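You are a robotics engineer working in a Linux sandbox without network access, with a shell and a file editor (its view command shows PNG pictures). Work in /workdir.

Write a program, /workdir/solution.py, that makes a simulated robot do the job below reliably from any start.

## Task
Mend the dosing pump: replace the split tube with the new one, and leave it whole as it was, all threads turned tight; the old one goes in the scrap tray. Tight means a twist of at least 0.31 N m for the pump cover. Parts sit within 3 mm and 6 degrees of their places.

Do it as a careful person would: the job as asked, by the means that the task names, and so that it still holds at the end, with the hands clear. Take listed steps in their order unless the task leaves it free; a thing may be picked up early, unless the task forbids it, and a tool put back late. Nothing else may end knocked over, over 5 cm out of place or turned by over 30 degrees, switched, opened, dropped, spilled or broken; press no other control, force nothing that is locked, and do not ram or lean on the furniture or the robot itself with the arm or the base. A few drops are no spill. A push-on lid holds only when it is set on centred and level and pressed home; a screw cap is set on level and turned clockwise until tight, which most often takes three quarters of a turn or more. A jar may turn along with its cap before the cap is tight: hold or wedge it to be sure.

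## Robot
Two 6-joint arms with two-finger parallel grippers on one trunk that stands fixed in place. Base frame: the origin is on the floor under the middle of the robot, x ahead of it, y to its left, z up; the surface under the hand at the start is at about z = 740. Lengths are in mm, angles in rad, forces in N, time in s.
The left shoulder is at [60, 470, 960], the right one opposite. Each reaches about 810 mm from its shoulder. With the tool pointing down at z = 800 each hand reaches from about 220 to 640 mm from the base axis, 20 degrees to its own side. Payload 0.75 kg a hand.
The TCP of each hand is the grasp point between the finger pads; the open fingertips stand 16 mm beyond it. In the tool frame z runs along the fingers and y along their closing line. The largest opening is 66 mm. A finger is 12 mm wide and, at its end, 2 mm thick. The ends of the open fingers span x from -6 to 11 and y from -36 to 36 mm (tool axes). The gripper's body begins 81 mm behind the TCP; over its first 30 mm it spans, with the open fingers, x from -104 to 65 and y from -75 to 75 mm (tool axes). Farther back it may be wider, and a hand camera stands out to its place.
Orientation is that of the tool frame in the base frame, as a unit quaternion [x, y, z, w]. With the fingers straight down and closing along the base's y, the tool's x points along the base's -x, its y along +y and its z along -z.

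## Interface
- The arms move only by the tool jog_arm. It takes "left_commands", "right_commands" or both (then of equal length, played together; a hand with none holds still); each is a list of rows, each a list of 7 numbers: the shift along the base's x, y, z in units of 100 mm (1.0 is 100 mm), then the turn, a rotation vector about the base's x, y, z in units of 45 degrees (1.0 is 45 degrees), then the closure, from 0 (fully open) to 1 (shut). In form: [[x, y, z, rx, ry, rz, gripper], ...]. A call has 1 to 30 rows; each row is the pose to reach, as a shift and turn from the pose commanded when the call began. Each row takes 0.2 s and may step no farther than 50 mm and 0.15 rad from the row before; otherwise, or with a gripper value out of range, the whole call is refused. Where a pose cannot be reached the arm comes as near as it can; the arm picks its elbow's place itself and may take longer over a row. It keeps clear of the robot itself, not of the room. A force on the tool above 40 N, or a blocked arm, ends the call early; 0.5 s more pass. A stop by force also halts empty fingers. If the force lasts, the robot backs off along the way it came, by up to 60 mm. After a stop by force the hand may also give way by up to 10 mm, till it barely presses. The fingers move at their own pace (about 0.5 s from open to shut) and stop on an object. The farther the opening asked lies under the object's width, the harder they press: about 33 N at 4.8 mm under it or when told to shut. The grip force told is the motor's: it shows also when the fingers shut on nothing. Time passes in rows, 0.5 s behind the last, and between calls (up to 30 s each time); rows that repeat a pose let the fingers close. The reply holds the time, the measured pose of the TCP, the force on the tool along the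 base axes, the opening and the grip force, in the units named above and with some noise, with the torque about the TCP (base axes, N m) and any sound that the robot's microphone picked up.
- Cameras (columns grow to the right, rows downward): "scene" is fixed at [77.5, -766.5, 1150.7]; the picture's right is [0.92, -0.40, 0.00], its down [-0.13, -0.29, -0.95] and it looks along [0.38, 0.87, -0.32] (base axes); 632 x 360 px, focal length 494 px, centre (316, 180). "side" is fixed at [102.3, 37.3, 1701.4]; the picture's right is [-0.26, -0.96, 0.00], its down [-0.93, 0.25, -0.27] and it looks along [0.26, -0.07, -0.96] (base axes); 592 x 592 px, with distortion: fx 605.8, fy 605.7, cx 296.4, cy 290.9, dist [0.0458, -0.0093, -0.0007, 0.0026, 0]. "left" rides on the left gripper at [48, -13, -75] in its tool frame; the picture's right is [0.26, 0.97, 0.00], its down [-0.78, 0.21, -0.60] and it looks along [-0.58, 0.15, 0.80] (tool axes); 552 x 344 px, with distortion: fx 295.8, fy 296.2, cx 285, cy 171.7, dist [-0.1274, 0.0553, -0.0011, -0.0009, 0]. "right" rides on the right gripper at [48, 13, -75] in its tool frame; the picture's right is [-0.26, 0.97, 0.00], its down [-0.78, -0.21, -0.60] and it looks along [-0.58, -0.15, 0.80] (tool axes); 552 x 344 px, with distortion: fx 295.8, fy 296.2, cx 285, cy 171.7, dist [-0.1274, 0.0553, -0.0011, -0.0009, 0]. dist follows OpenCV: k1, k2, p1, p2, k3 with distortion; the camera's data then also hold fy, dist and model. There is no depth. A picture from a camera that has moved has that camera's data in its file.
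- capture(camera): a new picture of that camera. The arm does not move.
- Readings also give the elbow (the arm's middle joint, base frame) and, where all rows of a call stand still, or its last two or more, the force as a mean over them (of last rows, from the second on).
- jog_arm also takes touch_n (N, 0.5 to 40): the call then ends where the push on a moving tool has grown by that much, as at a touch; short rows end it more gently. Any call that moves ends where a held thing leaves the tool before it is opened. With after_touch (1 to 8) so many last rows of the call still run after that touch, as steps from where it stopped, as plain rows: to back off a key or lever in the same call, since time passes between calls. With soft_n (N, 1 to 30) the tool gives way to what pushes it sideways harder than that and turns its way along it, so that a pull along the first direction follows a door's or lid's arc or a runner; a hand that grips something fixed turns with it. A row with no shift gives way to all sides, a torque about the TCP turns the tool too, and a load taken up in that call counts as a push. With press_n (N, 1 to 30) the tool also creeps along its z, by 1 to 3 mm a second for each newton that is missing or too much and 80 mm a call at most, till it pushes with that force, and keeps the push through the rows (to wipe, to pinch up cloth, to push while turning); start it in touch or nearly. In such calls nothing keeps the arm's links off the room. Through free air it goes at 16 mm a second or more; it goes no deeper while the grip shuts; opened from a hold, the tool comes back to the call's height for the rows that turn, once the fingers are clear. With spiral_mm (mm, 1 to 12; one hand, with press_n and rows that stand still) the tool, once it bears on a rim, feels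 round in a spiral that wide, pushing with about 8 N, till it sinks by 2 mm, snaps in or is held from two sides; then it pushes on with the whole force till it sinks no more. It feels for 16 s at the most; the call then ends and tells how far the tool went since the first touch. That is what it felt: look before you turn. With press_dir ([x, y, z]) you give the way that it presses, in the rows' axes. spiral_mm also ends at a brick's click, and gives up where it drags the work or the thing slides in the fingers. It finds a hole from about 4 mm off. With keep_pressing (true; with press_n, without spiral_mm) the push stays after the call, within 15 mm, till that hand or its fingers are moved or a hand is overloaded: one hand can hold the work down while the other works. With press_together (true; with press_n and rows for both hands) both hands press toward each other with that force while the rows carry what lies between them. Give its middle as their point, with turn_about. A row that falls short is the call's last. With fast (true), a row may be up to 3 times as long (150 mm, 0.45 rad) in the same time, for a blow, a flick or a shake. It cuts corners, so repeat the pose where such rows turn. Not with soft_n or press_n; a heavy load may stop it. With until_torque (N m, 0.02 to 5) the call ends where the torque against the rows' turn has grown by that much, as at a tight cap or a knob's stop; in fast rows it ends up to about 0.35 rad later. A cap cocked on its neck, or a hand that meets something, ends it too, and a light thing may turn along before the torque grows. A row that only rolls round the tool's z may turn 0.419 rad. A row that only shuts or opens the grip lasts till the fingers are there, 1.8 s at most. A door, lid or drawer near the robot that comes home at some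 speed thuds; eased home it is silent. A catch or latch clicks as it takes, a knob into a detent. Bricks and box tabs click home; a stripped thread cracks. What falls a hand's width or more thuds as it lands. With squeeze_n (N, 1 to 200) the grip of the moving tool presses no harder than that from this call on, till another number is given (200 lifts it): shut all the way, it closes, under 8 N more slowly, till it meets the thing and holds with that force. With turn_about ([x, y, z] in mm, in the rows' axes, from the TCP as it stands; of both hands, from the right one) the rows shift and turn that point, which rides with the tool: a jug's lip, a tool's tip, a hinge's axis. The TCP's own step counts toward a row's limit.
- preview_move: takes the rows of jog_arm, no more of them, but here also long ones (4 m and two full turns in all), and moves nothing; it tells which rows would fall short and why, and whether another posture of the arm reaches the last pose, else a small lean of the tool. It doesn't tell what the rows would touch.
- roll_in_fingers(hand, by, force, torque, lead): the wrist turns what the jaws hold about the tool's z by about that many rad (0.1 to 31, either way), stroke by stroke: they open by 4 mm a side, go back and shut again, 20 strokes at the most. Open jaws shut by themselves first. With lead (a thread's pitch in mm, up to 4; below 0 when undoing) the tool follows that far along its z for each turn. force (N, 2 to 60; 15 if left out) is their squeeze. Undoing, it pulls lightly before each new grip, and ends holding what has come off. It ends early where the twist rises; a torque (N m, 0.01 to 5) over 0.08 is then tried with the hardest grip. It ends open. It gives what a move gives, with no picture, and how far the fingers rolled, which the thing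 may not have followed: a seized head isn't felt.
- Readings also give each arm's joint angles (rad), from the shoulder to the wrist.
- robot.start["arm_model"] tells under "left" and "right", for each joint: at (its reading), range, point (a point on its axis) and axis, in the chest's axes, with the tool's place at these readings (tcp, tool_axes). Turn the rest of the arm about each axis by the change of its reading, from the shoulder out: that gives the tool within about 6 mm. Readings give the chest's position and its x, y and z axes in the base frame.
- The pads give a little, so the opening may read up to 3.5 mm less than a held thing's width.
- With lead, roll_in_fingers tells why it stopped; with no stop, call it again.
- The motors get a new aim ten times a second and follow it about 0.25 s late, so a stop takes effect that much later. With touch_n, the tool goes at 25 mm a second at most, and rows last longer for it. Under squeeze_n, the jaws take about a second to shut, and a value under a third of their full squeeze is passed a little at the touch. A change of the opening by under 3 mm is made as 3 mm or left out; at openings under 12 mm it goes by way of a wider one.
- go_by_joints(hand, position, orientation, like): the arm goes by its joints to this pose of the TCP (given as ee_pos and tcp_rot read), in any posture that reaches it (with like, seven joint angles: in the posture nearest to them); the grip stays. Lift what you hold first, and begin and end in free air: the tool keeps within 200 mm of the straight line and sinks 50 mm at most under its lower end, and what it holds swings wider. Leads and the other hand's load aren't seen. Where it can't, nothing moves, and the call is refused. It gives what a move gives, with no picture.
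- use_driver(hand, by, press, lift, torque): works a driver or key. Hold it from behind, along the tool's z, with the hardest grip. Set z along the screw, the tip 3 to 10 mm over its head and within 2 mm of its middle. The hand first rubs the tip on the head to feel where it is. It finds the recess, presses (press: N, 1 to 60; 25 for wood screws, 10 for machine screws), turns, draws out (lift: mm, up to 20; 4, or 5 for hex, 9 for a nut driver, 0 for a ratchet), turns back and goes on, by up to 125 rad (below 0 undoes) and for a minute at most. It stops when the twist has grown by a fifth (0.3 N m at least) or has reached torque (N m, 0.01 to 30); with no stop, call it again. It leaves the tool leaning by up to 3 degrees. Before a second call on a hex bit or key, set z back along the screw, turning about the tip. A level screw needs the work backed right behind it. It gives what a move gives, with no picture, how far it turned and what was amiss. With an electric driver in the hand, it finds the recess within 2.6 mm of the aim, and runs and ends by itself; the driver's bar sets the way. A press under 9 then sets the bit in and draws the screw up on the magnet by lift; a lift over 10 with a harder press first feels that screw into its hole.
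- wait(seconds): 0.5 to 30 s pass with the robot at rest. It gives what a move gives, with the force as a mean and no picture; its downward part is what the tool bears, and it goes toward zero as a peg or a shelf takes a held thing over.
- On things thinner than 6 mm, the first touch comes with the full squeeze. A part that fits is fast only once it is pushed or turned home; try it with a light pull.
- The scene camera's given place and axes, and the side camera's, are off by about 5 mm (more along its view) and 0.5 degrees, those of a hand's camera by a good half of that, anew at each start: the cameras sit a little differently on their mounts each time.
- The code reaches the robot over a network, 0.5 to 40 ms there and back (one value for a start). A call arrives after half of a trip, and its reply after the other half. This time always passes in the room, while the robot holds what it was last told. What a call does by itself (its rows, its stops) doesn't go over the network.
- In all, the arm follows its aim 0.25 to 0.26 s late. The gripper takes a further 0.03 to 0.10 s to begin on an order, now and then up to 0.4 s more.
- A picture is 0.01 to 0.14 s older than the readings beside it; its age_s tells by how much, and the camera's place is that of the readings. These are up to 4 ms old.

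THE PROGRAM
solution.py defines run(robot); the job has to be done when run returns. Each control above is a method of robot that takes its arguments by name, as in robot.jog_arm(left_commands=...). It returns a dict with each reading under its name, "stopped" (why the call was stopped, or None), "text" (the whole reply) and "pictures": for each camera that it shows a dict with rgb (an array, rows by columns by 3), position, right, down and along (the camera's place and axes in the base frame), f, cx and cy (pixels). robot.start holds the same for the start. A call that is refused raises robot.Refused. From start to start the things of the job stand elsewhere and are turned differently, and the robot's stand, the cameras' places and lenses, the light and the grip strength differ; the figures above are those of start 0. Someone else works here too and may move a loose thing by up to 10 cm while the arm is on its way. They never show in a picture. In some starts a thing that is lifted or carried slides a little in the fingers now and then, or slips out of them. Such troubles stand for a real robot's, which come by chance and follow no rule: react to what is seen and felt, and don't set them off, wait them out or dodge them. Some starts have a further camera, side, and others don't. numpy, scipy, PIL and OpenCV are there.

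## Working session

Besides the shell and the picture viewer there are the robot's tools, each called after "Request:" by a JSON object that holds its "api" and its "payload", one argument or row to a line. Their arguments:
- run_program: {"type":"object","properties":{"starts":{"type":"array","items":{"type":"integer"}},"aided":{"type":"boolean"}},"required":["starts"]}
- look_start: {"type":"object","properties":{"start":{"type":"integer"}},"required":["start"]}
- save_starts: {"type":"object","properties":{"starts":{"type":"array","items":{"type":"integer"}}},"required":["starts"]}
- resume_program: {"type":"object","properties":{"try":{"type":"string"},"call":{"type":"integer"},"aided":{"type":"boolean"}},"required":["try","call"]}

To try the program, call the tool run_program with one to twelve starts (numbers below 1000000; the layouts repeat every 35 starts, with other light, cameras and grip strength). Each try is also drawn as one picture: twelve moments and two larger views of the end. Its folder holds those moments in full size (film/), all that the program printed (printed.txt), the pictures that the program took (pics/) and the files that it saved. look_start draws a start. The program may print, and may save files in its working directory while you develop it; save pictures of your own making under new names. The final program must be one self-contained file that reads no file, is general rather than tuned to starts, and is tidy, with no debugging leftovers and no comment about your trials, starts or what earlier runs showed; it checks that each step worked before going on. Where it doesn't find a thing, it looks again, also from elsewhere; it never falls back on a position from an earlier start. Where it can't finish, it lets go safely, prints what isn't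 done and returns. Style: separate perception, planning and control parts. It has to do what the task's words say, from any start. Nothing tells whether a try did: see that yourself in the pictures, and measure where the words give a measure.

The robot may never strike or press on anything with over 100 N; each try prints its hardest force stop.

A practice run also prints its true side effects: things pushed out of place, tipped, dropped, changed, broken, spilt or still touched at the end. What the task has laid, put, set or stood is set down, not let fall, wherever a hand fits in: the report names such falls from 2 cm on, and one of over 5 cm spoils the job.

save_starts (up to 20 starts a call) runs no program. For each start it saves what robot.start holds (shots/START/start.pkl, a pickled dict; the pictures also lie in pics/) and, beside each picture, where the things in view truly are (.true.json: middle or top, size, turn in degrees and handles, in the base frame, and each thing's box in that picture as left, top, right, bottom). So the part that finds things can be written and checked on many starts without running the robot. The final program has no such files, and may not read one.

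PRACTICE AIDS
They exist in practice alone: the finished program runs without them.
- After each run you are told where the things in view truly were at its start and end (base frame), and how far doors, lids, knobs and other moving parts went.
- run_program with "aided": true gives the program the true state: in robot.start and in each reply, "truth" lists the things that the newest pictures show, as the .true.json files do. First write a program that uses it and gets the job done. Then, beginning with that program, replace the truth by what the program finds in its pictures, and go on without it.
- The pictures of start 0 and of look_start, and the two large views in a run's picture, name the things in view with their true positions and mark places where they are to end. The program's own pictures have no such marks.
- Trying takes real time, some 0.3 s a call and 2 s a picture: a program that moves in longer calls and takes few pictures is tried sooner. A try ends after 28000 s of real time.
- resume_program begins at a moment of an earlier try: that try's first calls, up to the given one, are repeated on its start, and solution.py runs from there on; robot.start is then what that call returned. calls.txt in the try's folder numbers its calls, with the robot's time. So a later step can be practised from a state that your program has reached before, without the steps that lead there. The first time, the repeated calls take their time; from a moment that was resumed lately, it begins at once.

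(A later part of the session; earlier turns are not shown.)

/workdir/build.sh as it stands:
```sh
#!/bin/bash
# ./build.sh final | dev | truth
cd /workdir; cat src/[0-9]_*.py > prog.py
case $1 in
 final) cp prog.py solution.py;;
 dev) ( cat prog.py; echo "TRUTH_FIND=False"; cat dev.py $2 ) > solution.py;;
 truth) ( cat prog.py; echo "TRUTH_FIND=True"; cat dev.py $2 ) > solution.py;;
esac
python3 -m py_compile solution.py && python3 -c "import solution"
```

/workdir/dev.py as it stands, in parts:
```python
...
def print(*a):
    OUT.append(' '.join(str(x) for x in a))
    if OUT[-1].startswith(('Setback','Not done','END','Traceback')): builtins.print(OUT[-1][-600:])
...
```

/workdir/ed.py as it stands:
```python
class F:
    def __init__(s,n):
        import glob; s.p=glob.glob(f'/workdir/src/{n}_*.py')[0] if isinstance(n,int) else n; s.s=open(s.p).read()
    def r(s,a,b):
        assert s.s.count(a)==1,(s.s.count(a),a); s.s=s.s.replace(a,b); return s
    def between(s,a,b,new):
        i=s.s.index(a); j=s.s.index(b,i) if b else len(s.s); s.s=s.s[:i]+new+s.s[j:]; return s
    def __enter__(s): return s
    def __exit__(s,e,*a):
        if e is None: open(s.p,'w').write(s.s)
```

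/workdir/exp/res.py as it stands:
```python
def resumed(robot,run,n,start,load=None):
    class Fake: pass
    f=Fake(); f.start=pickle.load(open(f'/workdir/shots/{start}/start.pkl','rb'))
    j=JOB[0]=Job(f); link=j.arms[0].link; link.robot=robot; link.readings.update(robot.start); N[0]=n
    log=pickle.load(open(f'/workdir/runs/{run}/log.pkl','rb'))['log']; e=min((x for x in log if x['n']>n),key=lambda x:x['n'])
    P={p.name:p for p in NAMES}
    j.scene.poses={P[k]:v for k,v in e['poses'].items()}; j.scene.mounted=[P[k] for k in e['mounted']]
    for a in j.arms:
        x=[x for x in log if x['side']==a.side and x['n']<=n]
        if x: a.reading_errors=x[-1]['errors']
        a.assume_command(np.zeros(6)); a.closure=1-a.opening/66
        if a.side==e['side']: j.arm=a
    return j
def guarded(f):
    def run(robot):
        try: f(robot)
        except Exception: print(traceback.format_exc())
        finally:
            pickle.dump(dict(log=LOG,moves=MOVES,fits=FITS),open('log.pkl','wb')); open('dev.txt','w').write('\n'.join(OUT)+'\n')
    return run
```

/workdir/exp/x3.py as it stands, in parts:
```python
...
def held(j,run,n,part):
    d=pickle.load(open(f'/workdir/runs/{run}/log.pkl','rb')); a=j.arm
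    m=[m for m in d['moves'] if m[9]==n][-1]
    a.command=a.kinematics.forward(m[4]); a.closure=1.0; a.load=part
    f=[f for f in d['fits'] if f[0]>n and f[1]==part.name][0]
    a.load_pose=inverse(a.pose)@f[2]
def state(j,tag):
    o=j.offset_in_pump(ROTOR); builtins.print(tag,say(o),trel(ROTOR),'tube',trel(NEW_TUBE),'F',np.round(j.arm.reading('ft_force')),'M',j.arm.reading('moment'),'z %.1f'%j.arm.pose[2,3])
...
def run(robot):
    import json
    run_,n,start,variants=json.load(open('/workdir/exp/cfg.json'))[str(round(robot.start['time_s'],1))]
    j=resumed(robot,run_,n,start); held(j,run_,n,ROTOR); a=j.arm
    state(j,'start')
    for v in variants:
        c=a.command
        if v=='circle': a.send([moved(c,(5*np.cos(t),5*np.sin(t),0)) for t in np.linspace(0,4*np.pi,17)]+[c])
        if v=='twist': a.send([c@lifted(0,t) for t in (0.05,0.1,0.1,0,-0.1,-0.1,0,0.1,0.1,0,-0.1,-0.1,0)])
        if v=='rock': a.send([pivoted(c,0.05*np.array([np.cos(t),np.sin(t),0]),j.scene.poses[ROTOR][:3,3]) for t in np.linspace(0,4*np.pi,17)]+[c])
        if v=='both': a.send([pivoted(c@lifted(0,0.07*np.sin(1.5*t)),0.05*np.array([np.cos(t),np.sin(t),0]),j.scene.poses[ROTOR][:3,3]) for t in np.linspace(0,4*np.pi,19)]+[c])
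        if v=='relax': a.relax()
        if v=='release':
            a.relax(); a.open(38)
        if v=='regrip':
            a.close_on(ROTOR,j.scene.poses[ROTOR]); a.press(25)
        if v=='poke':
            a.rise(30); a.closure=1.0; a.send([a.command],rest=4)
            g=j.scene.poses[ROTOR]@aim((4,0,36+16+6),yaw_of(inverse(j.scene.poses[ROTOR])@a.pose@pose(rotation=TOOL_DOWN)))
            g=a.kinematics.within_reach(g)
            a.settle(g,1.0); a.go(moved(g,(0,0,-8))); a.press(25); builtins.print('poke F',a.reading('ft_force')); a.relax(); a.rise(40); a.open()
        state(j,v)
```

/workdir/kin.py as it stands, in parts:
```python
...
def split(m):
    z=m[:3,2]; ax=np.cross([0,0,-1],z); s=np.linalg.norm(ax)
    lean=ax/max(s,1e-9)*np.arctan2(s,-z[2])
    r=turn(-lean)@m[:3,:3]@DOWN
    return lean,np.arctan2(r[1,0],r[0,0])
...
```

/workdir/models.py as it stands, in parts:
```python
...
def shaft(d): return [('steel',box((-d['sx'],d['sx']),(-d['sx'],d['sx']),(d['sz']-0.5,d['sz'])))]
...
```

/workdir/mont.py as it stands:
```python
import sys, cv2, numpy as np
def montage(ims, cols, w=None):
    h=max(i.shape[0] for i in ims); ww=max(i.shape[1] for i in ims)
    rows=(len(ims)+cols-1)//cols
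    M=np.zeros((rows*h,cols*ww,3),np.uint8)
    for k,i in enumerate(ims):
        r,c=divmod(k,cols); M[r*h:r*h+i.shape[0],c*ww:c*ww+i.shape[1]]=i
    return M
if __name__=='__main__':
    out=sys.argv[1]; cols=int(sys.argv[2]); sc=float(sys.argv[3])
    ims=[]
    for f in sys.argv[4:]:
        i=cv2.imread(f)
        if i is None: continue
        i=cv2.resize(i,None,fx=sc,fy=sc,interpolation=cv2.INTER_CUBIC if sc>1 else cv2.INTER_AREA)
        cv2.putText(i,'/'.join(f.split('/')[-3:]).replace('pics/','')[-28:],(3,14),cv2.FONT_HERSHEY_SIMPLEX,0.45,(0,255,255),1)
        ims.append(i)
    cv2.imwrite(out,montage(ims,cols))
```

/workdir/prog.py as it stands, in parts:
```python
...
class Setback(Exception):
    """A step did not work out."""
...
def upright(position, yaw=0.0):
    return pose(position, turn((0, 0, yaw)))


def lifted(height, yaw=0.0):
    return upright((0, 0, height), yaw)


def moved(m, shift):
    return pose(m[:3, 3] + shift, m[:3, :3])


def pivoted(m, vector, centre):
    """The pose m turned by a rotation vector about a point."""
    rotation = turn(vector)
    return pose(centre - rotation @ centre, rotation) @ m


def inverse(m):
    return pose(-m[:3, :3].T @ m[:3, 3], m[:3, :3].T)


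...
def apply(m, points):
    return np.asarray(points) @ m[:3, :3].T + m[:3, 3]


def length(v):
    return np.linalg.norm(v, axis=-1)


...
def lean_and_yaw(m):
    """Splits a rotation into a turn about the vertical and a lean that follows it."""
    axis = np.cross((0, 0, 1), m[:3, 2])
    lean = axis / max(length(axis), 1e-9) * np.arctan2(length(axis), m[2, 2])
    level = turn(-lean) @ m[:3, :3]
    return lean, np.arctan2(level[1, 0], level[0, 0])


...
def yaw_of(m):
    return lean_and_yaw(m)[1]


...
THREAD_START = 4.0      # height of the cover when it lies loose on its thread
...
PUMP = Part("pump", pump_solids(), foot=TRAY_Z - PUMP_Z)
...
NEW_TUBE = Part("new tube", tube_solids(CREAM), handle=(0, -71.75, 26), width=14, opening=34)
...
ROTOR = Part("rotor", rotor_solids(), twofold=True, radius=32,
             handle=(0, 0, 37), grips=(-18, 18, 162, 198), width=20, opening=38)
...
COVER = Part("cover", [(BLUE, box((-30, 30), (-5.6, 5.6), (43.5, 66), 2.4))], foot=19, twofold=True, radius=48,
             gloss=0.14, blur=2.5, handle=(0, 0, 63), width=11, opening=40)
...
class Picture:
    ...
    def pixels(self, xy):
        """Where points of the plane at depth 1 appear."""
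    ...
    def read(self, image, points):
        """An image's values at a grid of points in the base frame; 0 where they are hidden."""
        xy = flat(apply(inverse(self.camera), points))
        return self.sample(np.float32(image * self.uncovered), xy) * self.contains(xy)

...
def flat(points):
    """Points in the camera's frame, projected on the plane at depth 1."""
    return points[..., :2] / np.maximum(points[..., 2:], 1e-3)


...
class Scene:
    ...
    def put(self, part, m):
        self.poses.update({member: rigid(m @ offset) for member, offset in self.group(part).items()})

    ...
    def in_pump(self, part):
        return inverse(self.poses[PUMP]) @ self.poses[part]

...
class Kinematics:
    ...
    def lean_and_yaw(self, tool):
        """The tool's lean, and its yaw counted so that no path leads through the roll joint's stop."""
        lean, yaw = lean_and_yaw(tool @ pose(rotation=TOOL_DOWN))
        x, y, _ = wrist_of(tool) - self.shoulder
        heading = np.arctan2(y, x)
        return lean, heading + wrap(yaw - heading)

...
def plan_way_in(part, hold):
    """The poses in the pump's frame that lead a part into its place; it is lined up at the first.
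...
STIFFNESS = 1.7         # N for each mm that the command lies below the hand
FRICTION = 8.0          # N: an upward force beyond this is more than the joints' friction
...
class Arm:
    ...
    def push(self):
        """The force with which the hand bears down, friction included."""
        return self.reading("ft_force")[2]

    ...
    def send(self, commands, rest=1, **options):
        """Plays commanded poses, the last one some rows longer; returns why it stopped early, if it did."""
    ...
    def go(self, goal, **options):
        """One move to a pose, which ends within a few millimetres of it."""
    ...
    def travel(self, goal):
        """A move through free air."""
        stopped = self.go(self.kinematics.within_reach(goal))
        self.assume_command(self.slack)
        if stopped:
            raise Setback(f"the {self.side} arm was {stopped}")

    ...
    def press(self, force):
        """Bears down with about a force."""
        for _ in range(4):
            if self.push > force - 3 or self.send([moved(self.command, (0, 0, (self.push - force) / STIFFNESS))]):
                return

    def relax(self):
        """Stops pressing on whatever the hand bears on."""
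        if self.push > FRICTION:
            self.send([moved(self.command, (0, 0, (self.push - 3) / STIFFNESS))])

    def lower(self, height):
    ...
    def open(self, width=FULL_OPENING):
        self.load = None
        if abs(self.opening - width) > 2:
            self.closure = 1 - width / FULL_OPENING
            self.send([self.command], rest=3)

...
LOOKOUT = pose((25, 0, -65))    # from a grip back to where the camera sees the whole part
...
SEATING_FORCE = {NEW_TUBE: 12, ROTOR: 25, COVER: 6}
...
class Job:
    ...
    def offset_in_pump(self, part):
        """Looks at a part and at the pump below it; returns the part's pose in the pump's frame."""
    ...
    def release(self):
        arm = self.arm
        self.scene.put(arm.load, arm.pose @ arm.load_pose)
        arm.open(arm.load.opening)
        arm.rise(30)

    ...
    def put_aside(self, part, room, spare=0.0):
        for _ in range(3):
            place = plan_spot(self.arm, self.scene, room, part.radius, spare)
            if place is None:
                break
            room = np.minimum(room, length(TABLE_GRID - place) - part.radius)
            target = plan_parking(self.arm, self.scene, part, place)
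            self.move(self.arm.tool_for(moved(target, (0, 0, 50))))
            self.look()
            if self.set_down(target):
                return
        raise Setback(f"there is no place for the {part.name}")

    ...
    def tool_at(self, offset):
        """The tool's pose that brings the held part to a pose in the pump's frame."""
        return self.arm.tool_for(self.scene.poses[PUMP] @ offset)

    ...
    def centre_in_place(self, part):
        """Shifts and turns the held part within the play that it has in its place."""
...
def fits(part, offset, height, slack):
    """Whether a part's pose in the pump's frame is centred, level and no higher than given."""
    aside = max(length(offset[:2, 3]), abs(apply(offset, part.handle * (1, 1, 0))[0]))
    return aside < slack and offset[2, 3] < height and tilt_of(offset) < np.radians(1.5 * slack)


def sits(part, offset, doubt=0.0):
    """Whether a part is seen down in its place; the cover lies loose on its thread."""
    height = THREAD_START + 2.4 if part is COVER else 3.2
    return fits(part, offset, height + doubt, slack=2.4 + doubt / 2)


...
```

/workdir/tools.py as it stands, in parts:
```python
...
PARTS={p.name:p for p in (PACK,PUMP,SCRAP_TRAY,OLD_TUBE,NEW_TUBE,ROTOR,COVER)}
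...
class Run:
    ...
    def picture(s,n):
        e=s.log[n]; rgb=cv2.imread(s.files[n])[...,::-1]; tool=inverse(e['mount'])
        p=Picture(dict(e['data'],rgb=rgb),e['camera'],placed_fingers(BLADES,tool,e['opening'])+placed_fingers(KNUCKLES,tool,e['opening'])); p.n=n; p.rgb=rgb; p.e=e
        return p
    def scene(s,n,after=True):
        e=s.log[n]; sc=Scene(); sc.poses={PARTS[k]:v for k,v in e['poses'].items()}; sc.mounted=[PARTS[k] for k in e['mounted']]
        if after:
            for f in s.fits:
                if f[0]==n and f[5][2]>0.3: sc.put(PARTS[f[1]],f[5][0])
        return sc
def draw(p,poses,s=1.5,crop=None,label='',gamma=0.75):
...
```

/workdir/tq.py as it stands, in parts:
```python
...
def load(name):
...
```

```bash
cd /workdir && python3 - <<'E'
from tools import *
ims=[]
for name,ns in (('025_start12',(206,213,288)),('025_start26',(203,217,282))):
    r=Run(name)
    for n in ns:
        p=r.picture(n); sc=r.scene(n,False)
        for f in r.fits:
            if f[0]==n and f[1] in('pump','rotor'): sc.put(PARTS[f[1]],f[5][0])
        c=p.pixels(flat(apply(inverse(p.camera),apply(sc.poses[ROTOR],[(0,0,20)]))))[0]
        ims.append(draw(p,sc.poses,2.4,(int(c[0]-100),int(max(c[1]-95,0)),200,190),f'{name}:{n}'))
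cv2.imwrite('v/a.png',montage(ims,3))
E
```

```text
(no output)
```

View /workdir/v/a.png

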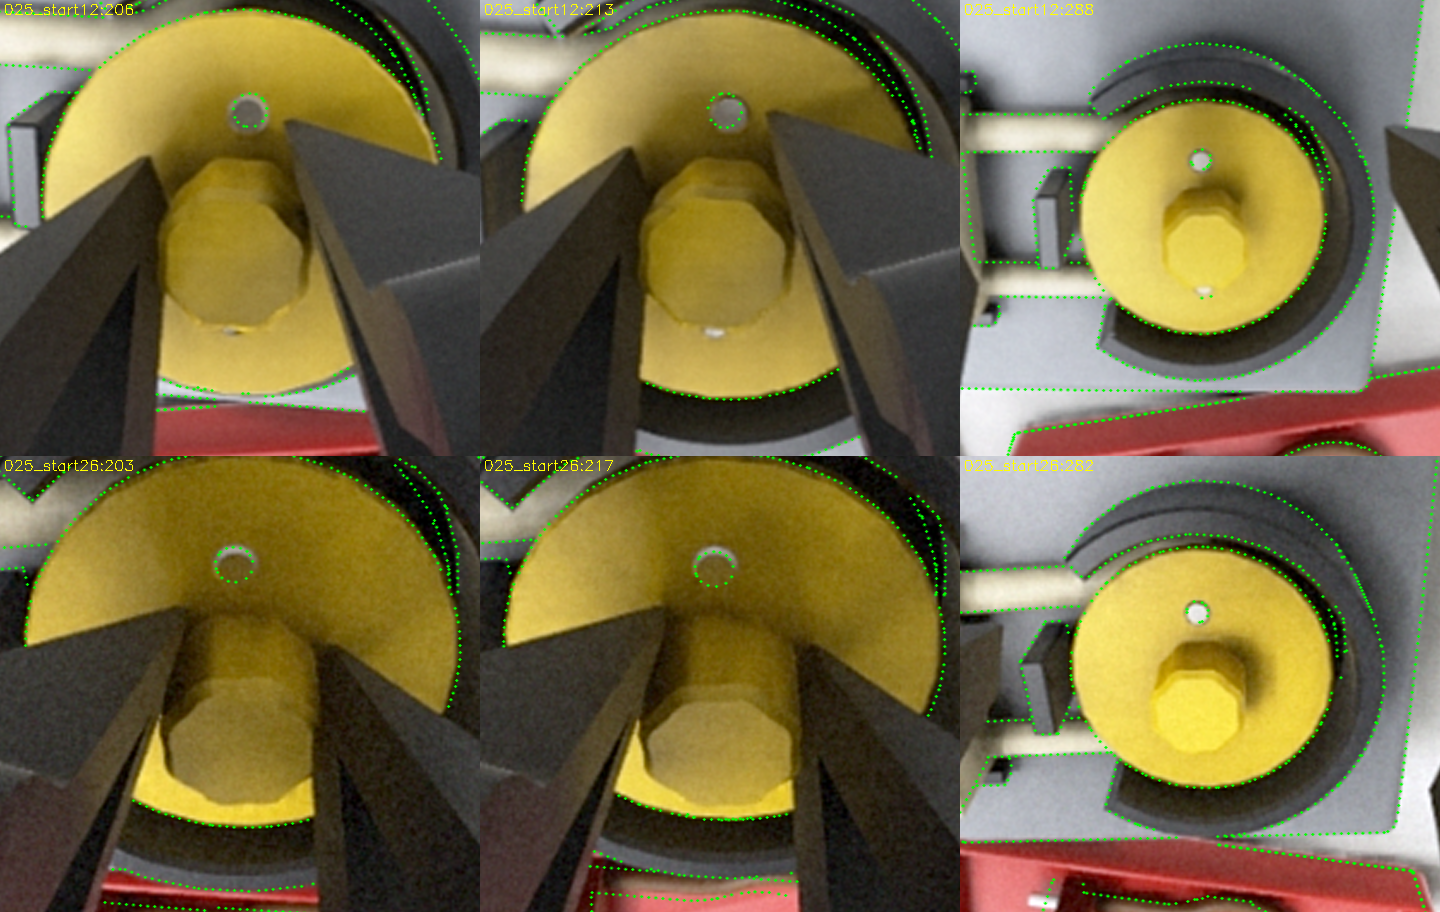

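```bash
cd /workdir && python3 - <<'E'
s=open('exp/x3.py').read()
s=s.replace("        if v=='relax'","""        if v=='big': a.send([pivoted(c@lifted(0,0.1*np.sin(1.5*t)),0.1*np.array([np.cos(t),np.sin(t),0])*min(1,t/1.5,(4*np.pi-t)/1.5),j.scene.poses[ROTOR][:3,3]) for t in np.linspace(0,4*np.pi,25)])
        if v=='press': a.press(28)
        if v=='side':
            x=j.scene.poses[PUMP][:3,0]
            a.send([moved(c,8*np.sin(t)*x) for t in np.linspace(0,4*np.pi,17)])
        if v=='relax'""")
open('exp/x3.py','w').write(s)
import json
c=json.load(open('exp/cfg.json'))
c['321.8'][3]=['big','press','big','release']
c['336.4'][3]=['side','twist','press','big','release']
json.dump(c,open('exp/cfg.json','w'))
E
./build.sh dev exp/x3.py
```

```text
(no output)
```

Request:
{"api": "resume_program", "payload": {
  "try": "025_start12",
  "call": 212,
  "aided": true
}}

```text
start 12: the program ran to its end; ended at 334 s after 8 calls; force stops 0; side effects: pump rotor is still touched; picture: runs/031_start12/film.png
truly, at the start (base frame, mm): dosing pump middle [424.0, -17.0, 789.0], turned -104.0 degrees; new tube middle [399.0, 127.0, 760.0], turned -94.0 degrees; pump rotor middle [438.0, -21.0, 825.0], turned -104.0 degrees; pump cover middle [438.0, -21.0, 849.0], turned -104.0 degrees; split tube middle [412.0, -14.0, 822.0], turned -104.0 degrees; scrap tray top [432.0, -184.0, 749.0], turned -94.0 degrees; service tray middle [454.0, -37.0, 748.0], turned -94.0 degrees; scrap tray middle [432.0, -184.0, 760.0], turned -94.0 degrees; pump leaflet middle [735.0, 44.0, 873.0], turned -92.0 degrees
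truly, at the end (base frame, mm): dosing pump middle [425.0, -17.0, 789.0], turned -105.0 degrees; new tube middle [414.0, -14.0, 822.0], turned -105.0 degrees; pump rotor middle [440.0, -20.0, 825.0], turned -105.0 degrees; pump cover middle [351.0, -346.0, 763.0], turned -89.0 degrees; split tube middle [433.0, -184.0, 764.0], turned -95.0 degrees; scrap tray top [433.0, -184.0, 749.0], turned -94.0 degrees; service tray middle [454.0, -37.0, 748.0], turned -94.0 degrees; scrap tray middle [433.0, -184.0, 760.0], turned -94.0 degrees; pump leaflet middle [735.0, 44.0, 873.0], turned -92.0 degrees; red coupling middle [497.0, -431.0, 748.0], turned 0.0 degrees
start (-0.5 -0.1 4.2|0.9 -1.0 3.0) T(-1 0 2|t4 y0) tube T(0 -0 0|t0 y0) F [-4. -5. 22.] M [-0.26, 0.29, -0.09] z 844.1
big (-0.6 0.1 4.6|1.9 -0.4 4.6) T(-1 -1 2|t4 y0) tube T(0 -0 0|t0 y0) F [-8. -6. 16.] M [-0.05, -0.25, 0.43] z 843.9
press (-0.5 0.2 4.3|1.8 -0.9 4.1) T(-1 -1 2|t4 y0) tube T(0 -0 0|t0 y0) F [-6. -6. 25.] M [-0.33, 0.06, 0.23] z 844.0
^^^^^^^^^^^^^^^^^^^^^^^^^^^^^^^^^^^^^^^^^^^^^^^^^^^^^^^^^^^^^^^^^^^^^^^^^^^^^^^^^^^^^^^^^^^^^^^
  File "solution.py", line 1624, in <lambda>
    old=getattr(cls,name); setattr(cls,name,lambda self,*a,**k:f(old,self,*a,**k)); return f
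                                                               ~^^^^^^^^^^^^^^^^^
  File "solution.py", line 1643, in _
    try: return old(self,commands,rest,**k)
                ~~~^^^^^^^^^^^^^^^^^^^^^^^^
  File "solution.py", line 1032, in send
    raise Setback(f"the {name} slipped out of the fingers")
<run_path>.Setback: the rotor slipped out of the fingers
```

Request:
{"api": "resume_program", "payload": {
  "try": "025_start12",
  "call": 228,
  "aided": true
}}

```text
start 12: the program ran to its end; ended at 355 s after 15 calls; force stops 1, the hardest at 40 N; side effects: pump rotor is still touched; picture: runs/032_start12/film.png
truly, at the start (base frame, mm): dosing pump middle [424.0, -17.0, 789.0], turned -104.0 degrees; new tube middle [399.0, 127.0, 760.0], turned -94.0 degrees; pump rotor middle [438.0, -21.0, 825.0], turned -104.0 degrees; pump cover middle [438.0, -21.0, 849.0], turned -104.0 degrees; split tube middle [412.0, -14.0, 822.0], turned -104.0 degrees; scrap tray top [432.0, -184.0, 749.0], turned -94.0 degrees; service tray middle [454.0, -37.0, 748.0], turned -94.0 degrees; scrap tray middle [432.0, -184.0, 760.0], turned -94.0 degrees; pump leaflet middle [735.0, 44.0, 873.0], turned -92.0 degrees
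truly, at the end (base frame, mm): dosing pump middle [425.0, -15.0, 789.0], turned -105.0 degrees; new tube middle [415.0, -12.0, 822.0], turned -105.0 degrees; pump rotor middle [439.0, -18.0, 826.0], turned -104.0 degrees; pump cover middle [351.0, -346.0, 763.0], turned -89.0 degrees; split tube middle [433.0, -183.0, 764.0], turned -95.0 degrees; scrap tray top [433.0, -183.0, 749.0], turned -94.0 degrees; service tray middle [454.0, -36.0, 748.0], turned -94.0 degrees; scrap tray middle [433.0, -183.0, 760.0], turned -94.0 degrees; pump leaflet middle [735.0, 44.0, 873.0], turned -92.0 degrees; red coupling middle [497.0, -431.0, 748.0], turned 0.0 degrees; blue coupling middle [411.0, -441.0, 748.0], turned 0.0 degrees
start (-0.5 -0.3 4.0|0.7 -0.9 0.2) T(-1 0 2|t3 y0) tube T(-0 1 0|t0 y0) F [ -8. -10.  22.] M [-0.24, 0.24, -0.1] z 844.1
side (-0.3 -0.4 3.5|0.3 -2.2 0.6) T(-1 -1 2|t4 y0) tube T(0 -0 0|t0 y0) F [10. 11.  4.] M [-0.21, 0.18, 0.03] z 843.2
twist (-1.4 -0.6 3.5|-0.5 2.5 4.1) T(-1 -1 1|t1 y-1) tube T(-1 1 0|t0 y1) F [5. 7. 1.] M [-0.03, 0.15, 0.1] z 843.4
press (-1.1 -0.2 2.2|0.1 2.3 0.3) T(-0 1 0|t0 y-2) tube T(0 1 0|t0 y1) F [-3. -5. 26.] M [-0.43, 0.6, 0.01] z 842.6
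big (-2.3 0.7 4.3|0.6 4.2 1.8) T(-1 0 0|t2 y0) tube T(-1 1 0|t0 y1) F [-11. -10.  17.] M [-0.01, -0.31, 0.14] z 843.6
release (-0.4 0.0 2.1|0.1 -0.9 3.3) T(-1 -1 1|t4 y1) tube T(-0 2 0|t0 y0) F [-3. -2. 10.] M [0.23, -0.12, 0.06] z 842.2
```

```bash
cd /workdir && python3 - <<'E'
from ed import F
with F(4) as f:
    f.r('''        if self.push > FRICTION:
            self.send([moved(self.command, (0, 0, (self.push - 3) / STIFFNESS))])
''','''        for _ in range(3):
            if self.push > FRICTION / 2:
                self.send([moved(self.command, (0, 0, self.push / STIFFNESS))])

    def wiggle(self, centre):
        """Rocks and twists the tool about a point, which frees a held thing that binds."""
        self.send([pivoted(self.command, (0.05 * np.cos(t), 0.05 * np.sin(t), 0.07 * np.sin(1.5 * t)), centre)
                   for t in np.linspace(0, 4 * np.pi, 19)] + [self.command])
''')
s=open('exp/x3.py').read()
s=s.replace("        if v=='relax'","""        if v=='in':
            for o in plan_way_in(ROTOR,None)[1:]: a.go(j.tool_at(o))
        if v=='w': a.wiggle(j.scene.poses[PUMP][:3,3])
        if v=='p18': a.press(18)
        if v=='out':
            hold=inverse(a.load_pose); a.relax(); j.release(); a.open(); a.travel(j.scene.poses[ROTOR]@hold@LOOKOUT)
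        if v=='relax'""")
s=s.replace("f[0]>n and f[1]==part.name][0]","f[0]>n and f[1]==part.name][0]")
s=s.replace("        state(j,v)","        if v!='p18': state(j,v)")
open('exp/x3.py','w').write(s)
import json
def t(run,n): return [l.split()[1] for l in open(f'/workdir/runs/{run}/calls.txt') if l.split()[0]==str(n)][0]
cfg={}
for run,n,s in (('024_start25',215,25),('025_start26',197,26),('025_start26',211,26),('025_start12',205,12),('025_start12',222,12)):
    cfg[t(run,n)]=[run,n,s,['in','w','p18','w','out']]
json.dump(cfg,open('/workdir/exp/cfg.json','w')); print(cfg.keys())
E
./build.sh dev exp/x3.py
```

```text
dict_keys(['331.8', '277.4', '290.2', '315.7', '331.2'])
```

Request:
{"api": "resume_program", "payload": {
  "try": "025_start12",
  "call": 205,
  "aided": true
}}

```text
start 12: the program ran to its end; ended at 339 s after 17 calls; force stops 0; side effects: none; picture: runs/033_start12/film.png
truly, at the start (base frame, mm): dosing pump middle [424.0, -17.0, 789.0], turned -104.0 degrees; new tube middle [399.0, 127.0, 760.0], turned -94.0 degrees; pump rotor middle [438.0, -21.0, 825.0], turned -104.0 degrees; pump cover middle [438.0, -21.0, 849.0], turned -104.0 degrees; split tube middle [412.0, -14.0, 822.0], turned -104.0 degrees; scrap tray top [432.0, -184.0, 749.0], turned -94.0 degrees; service tray middle [454.0, -37.0, 748.0], turned -94.0 degrees; scrap tray middle [432.0, -184.0, 760.0], turned -94.0 degrees; pump leaflet middle [735.0, 44.0, 873.0], turned -92.0 degrees
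truly, at the end (base frame, mm): dosing pump middle [424.0, -17.0, 789.0], turned -105.0 degrees; new tube middle [413.0, -15.0, 822.0], turned -104.0 degrees; pump rotor middle [439.0, -21.0, 825.0], turned -101.0 degrees; pump cover middle [351.0, -346.0, 763.0], turned -89.0 degrees; split tube middle [433.0, -184.0, 764.0], turned -95.0 degrees; scrap tray top [433.0, -184.0, 749.0], turned -94.0 degrees; service tray middle [454.0, -37.0, 748.0], turned -94.0 degrees; scrap tray middle [433.0, -184.0, 760.0], turned -94.0 degrees; pump leaflet middle [735.0, 44.0, 873.0], turned -92.0 degrees
start (0.6 -0.4 22.0|0.1 -0.5 0.2) T(0 -0 20|t4 y1) tube T(0 -0 0|t0 y0) F [15. 16. -2.] M [-0.08, 0.02, -0.04] z 863.3
in (-0.3 0.2 4.6|0.9 -1.3 0.3) T(-1 0 2|t4 y1) tube T(0 -0 0|t0 y0) F [1. 2. 7.] M [-0.11, 0.11, -0.11] z 846.1
w (-0.1 -0.2 3.5|1.5 -2.4 3.3) T(-1 -1 2|t4 y1) tube T(1 -0 0|t0 y1) F [-8. -7.  2.] M [0.38, -0.13, -0.09] z 844.6
w (0.0 -0.0 3.4|2.2 -3.1 3.7) T(-1 -1 2|t5 y0) tube T(-0 -0 0|t0 y1) F [-9. -6. 10.] M [0.39, -0.17, -0.07] z 843.2
out (0.0 0.1 1.1|0.0 -0.7 3.9) T(-0 1 0|t0 y4) tube T(0 1 0|t0 y1) F [ 4.  3. -3.] M [-0.1, 0.06, 0.09] z 915.3
```

Request:
{"api": "resume_program", "payload": {
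  "try": "025_start26",
  "call": 211,
  "aided": true
}}

```text
start 26: the program ran to its end; ended at 312 s after 17 calls; force stops 0; side effects: none; picture: runs/034_start26/film.png
truly, at the start (base frame, mm): dosing pump middle [369.0, 68.0, 789.0], turned -79.0 degrees; new tube middle [353.0, 235.0, 760.0], turned -87.0 degrees; pump rotor middle [384.0, 71.0, 825.0], turned -79.0 degrees; pump cover middle [384.0, 71.0, 849.0], turned -79.0 degrees; split tube middle [357.0, 66.0, 822.0], turned -79.0 degrees; scrap tray top [400.0, -92.0, 749.0], turned -87.0 degrees; service tray middle [402.0, 56.0, 748.0], turned -87.0 degrees; scrap tray middle [400.0, -92.0, 760.0], turned -87.0 degrees; pump leaflet middle [691.0, 158.0, 873.0], turned -85.0 degrees; blue coupling middle [361.0, -341.0, 748.0], turned 0.0 degrees; red coupling middle [447.0, -331.0, 748.0], turned 0.0 degrees
truly, at the end (base frame, mm): dosing pump middle [370.0, 67.0, 789.0], turned -78.0 degrees; new tube middle [359.0, 65.0, 822.0], turned -77.0 degrees; pump rotor middle [384.0, 71.0, 825.0], turned -77.0 degrees; pump cover middle [303.0, 358.0, 763.0], turned -180.0 degrees; split tube middle [399.0, -95.0, 764.0], turned -87.0 degrees; scrap tray top [401.0, -93.0, 749.0], turned -87.0 degrees; service tray middle [402.0, 55.0, 748.0], turned -87.0 degrees; scrap tray middle [401.0, -93.0, 760.0], turned -87.0 degrees; blue coupling middle [361.0, -341.0, 748.0], turned 0.0 degrees; red coupling middle [318.0, -451.0, 748.0], turned 0.0 degrees; pump leaflet middle [691.0, 158.0, 873.0], turned -85.0 degrees; black plug middle [275.0, -483.0, 748.0], turned 180.0 degrees; red coupling middle [447.0, -331.0, 748.0], turned 0.0 degrees; blue coupling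 middle [404.0, -501.0, 748.0], turned 0.0 degrees; detergent pack middle [564.0, -355.0, 822.0], turned -90.0 degrees; rinse aid pack middle [564.0, -456.0, 822.0], turned -90.0 degrees
start (0.5 0.3 23.3|-0.1 0.2 3.0) T(1 0 22|t0 y3) tube T(-0 -1 0|t0 y1) F [-1.  0. -4.] M [-0.02, -0.04, 0.05] z 865.4
in (-0.2 0.2 5.1|0.8 1.8 -5.4) T(1 0 4|t0 y1) tube T(1 -1 0|t0 y0) F [-2.  2. 14.] M [0.07, 0.11, 0.07] z 846.5
w (-0.4 -0.1 2.0|1.0 3.1 -5.5) T(0 0 0|t1 y0) tube T(-0 1 0|t0 y0) F [ 4. -2. 12.] M [0.39, 0.29, 0.05] z 842.4
w (-0.4 0.0 2.1|1.1 3.0 -5.3) T(0 0 0|t1 y0) tube T(1 1 0|t0 y0) F [ 2. -0. 15.] M [0.5, 0.37, -0.01] z 842.4
out (-1.2 -0.2 2.7|1.3 2.4 -0.6) T(-1 -0 0|t0 y1) tube T(-1 1 0|t0 y1) F [ 8. -8. -2.] M [0.01, -0.03, 0.11] z 905.0
```

Request:
{"api": "resume_program", "payload": {
  "try": "024_start25",
  "call": 215,
  "aided": true
}}

```text
start 25: the program ran to its end; ended at 354 s after 16 calls; force stops 0; side effects: none; picture: runs/035_start25/film.png
truly, at the start (base frame, mm): dosing pump middle [392.0, -18.0, 789.0], turned -99.0 degrees; new tube middle [337.0, 109.0, 760.0], turned -88.0 degrees; pump rotor middle [407.0, -20.0, 825.0], turned -99.0 degrees; pump cover middle [407.0, -20.0, 849.0], turned -99.0 degrees; split tube middle [380.0, -16.0, 822.0], turned -99.0 degrees; scrap tray top [407.0, -197.0, 749.0], turned -88.0 degrees; scrap tray middle [407.0, -197.0, 760.0], turned -88.0 degrees; service tray middle [411.0, -48.0, 748.0], turned -88.0 degrees; blue coupling middle [361.0, -391.0, 748.0], turned 0.0 degrees; red coupling middle [447.0, -381.0, 748.0], turned 0.0 degrees; detergent pack middle [565.0, -404.0, 822.0], turned -90.0 degrees
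truly, at the end (base frame, mm): dosing pump middle [395.0, -19.0, 789.0], turned -99.0 degrees; new tube middle [383.0, -18.0, 822.0], turned -98.0 degrees; pump rotor middle [410.0, -21.0, 827.0], turned -100.0 degrees; pump cover middle [306.0, -334.0, 763.0], turned -2.0 degrees; split tube middle [405.0, -199.0, 764.0], turned -88.0 degrees; scrap tray top [407.0, -196.0, 749.0], turned -88.0 degrees; service tray middle [411.0, -48.0, 748.0], turned -88.0 degrees; scrap tray middle [407.0, -196.0, 760.0], turned -88.0 degrees; pump leaflet middle [720.0, -34.0, 873.0], turned -89.0 degrees; red coupling middle [447.0, -381.0, 748.0], turned 0.0 degrees; detergent pack middle [565.0, -404.0, 822.0], turned -90.0 degrees
start (0.6 0.6 22.9|0.3 0.2 0.6) T(1 0 23|t1 y-1) tube T(1 -1 0|t0 y-0) F [ 6.  8. -4.] M [0.03, 0.05, 0.11] z 867.6
in (0.2 0.3 3.2|0.8 -2.0 -0.2) T(-0 0 3|t2 y-2) tube T(-0 -0 0|t0 y-0) F [ 3.  3. 13.] M [-0.34, 0.27, -0.05] z 846.7
w (0.3 0.1 3.1|0.6 -2.2 -0.6) T(-0 0 3|t2 y-1) tube T(0 0 0|t0 y1) F [-6. -9.  3.] M [0.25, -0.06, -0.03] z 844.5
w (0.1 0.1 2.8|0.9 -2.1 -0.9) T(-0 0 2|t2 y-1) tube T(-1 -0 0|t0 y1) F [-8. -9. 12.] M [0.29, 0.01, -0.14] z 842.3
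out (-0.5 -0.1 4.0|0.1 -0.0 -0.5) T(-0 0 2|t2 y-1) tube T(0 0 0|t0 y1) F [ 3.  4. -3.] M [-0.17, 0.0, 0.11] z 913.3
```

```bash
cd /workdir && cat > t1.py <<'E'
from tools import *
E=[]
for d in sorted(glob.glob('runs/02[0-5]_*')):
    try: r=Run(d[5:])
    except Exception: continue
    prev=None
    for n,e in r.log.items():
        if e['load']=='rotor' and prev!='rotor' and 'new tube' in e['mounted'] and 'pump rotor' in e['truth']:
            fs=[f for f in r.fits if f[0]==n and f[1]=='rotor']; pf=[f for f in r.fits if f[0]==n and f[1]=='pump']
            if pf:
                P=inverse(pf[0][5][0]); a=lean_and_yaw(P@fs[0][2])[0][:2]; b=lean_and_yaw(P@fs[0][5][0])[0][:2]; t=e['truth']['pump rotor']['tilt']
                print(r.name,n,np.degrees(a),np.degrees(b),'|guess| %.1f |fit| %.1f true %s'%(np.degrees(length(a)),np.degrees(length(b)),t)); E.append((np.degrees(length(a))-t,np.degrees(length(b))-t))
        prev=e['load']
print(np.sqrt(np.mean(np.square(E),0)))
E
python3 t1.py
```

```text
020_start2 189 [-0.24 -0.22] [-1.86 -5.74] |guess| 0.3 |fit| 6.0 true 5
020_start2 263 [0.27 0.02] [-0.35 -2.66] |guess| 0.3 |fit| 2.7 true 1
020_start5 190 [0.04 0.05] [-0.19  0.25] |guess| 0.1 |fit| 0.3 true 1
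020_start5 260 [-0.3  -0.28] [-1.04 -2.34] |guess| 0.4 |fit| 2.6 true 4
020_start6 173 [0.13 0.21] [ 2.49 -5.36] |guess| 0.3 |fit| 5.9 true 2
021_start1 198 [-0.54  0.19] [-0.19 -0.89] |guess| 0.6 |fit| 0.9 true 1
021_start15 185 [-0.1   0.32] [0.36 1.76] |guess| 0.3 |fit| 1.8 true 1
021_start23 183 [-0.06  0.37] [0.38 1.46] |guess| 0.4 |fit| 1.5 true 1
021_start28 192 [ 0.74 -0.19] [ 0.92 -0.54] |guess| 0.8 |fit| 1.1 true 1
022_start19 190 [0.06 0.  ] [0.2  0.73] |guess| 0.1 |fit| 0.8 true 1
022_start20 217 [-0.3  -0.64] [-0.56  0.14] |guess| 0.7 |fit| 0.6 true 1
022_start29 178 [ 0.33 -0.54] [ 0.43 -1.16] |guess| 0.6 |fit| 1.2 true 1
022_start29 216 [-0.02  0.06] [ 0.41 -0.28] |guess| 0.1 |fit| 0.5 true 3
022_start29 235 [-0.03  0.05] [ 0.19 -0.91] |guess| 0.1 |fit| 0.9 true 0
022_start30 188 [-0.03 -0.22] [0.23 0.53] |guess| 0.2 |fit| 0.6 true 1
022_start32 237 [-0.12 -0.49] [ 1.27 -5.15] |guess| 0.5 |fit| 5.3 true 3
022_start39 179 [-0.    0.31] [ 0.87 -2.25] |guess| 0.3 |fit| 2.4 true 1
024_start25 207 [-0.13 -0.16] [-0.11 -0.13] |guess| 0.2 |fit| 0.2 true 1
025_start12 188 [0.24 1.39] [-0.11  2.3 ] |guess| 1.4 |fit| 2.3 true 1
025_start20 212 [-0.08  0.13] [ 0.11 -0.18] |guess| 0.2 |fit| 0.2 true 1
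025_start26 183 [ 0.11 -0.46] [-0.16 -0.93] |guess| 0.5 |fit| 0.9 true 1
025_start26 277 [-0.13  0.19] [0.43 1.73] |guess| 0.2 |fit| 1.8 true 1
025_start7 186 [-0.2  -0.15] [ 0.25 -0.67] |guess| 0.2 |fit| 0.7 true 1
025_start9 197 [ 0.14 -0.19] [ 0.82 -2.46] |guess| 0.2 |fit| 2.6 true 0
[1.58 1.41]
```

```bash
cd /workdir && python3 - <<'E'
from ed import F
with F(5) as f:
    f.r('''SEATING_FORCE = {NEW_TUBE: 12, ROTOR: 25, COVER: 6}
''','''SEATING_FORCE = {NEW_TUBE: 12, ROTOR: 10, COVER: 6}
PINCH_FORCE = 25                # N to push the rotor's rollers past the tube
''')
    f.r('''            if sits(part, self.offset_in_pump(part)):
                return arm.relax()
        raise Setback(f"the {part.name} does not go into its place")
''','''            if sits(part, self.offset_in_pump(part)):
                return
        raise Setback(f"the {part.name} does not go into its place")

    def work_rotor_home(self):
        """The rollers bind on the tube in the last millimetres, so the rotor is rocked under a growing push."""
        for force in (SEATING_FORCE[ROTOR], PINCH_FORCE):
            self.arm.press(force)
            self.arm.wiggle(self.scene.poses[PUMP][:3, 3])
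''')
    f.r('''        for _ in range(2):
            offset = self.scene.in_pump(part)
            if is_centred(part, offset, 1.3, 2.0):
                return
            self.arm.go(self.tool_at(lifted(offset[2, 3])))
            self.offset_in_pump(part)
''','''        for _ in range(2):
            offset, pump = self.offset_in_pump(part), self.scene.poses[PUMP]
            if is_centred(offset, 1.3, 2.0):
                return
            error = upright(offset[:3, 3] * (1, 1, 0), yaw_of(offset))
            self.arm.go(pump @ inverse(pump @ error) @ self.arm.pose)
''')
    f.r('''            self.centre_in_place(part)
            hold = inverse(self.arm.load_pose)
''','''            if part is ROTOR:
                self.work_rotor_home()
            self.arm.relax()
            if part is not COVER:
                self.centre_in_place(part)
            hold = inverse(self.arm.load_pose)
''')
    f.r('''            if is_centred(part, offset, 2.0, 3.5):
                break
''','''            if part is COVER or is_centred(offset, 2.0, 3.5) and offset[2, 3] < 3.5:
                break
''')
    f.r('''    """Whether a part is seen down in its place; the cover lies loose on its thread."""
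    height = THREAD_START + 2.4 if part is COVER else 3.2
    return fits(part, offset, height + doubt, slack=2.4 + doubt / 2)


def is_centred(part, offset, aside, degrees):
    """Whether a part that sits in its place is near the middle of its play; the cover has none."""
    return part is COVER or length(offset[:2, 3]) < aside and abs(yaw_of(offset)) < np.radians(degrees)
''','''    """Whether a part is seen down in its place; the cover lies loose on its thread, the rotor on its shaft."""
    height, slack = {NEW_TUBE: (3.2, 2.4), ROTOR: (7.0, 4.0), COVER: (THREAD_START + 2.4, 2.4)}[part]
    return fits(part, offset, height + doubt, slack + doubt / 2)


def is_centred(offset, aside, degrees):
    """Whether a part that sits in its place is near the middle of its play."""
    return length(offset[:2, 3]) < aside and abs(yaw_of(offset)) < np.radians(degrees)
''')
E
./build.sh dev
```

```text
(no output)
```

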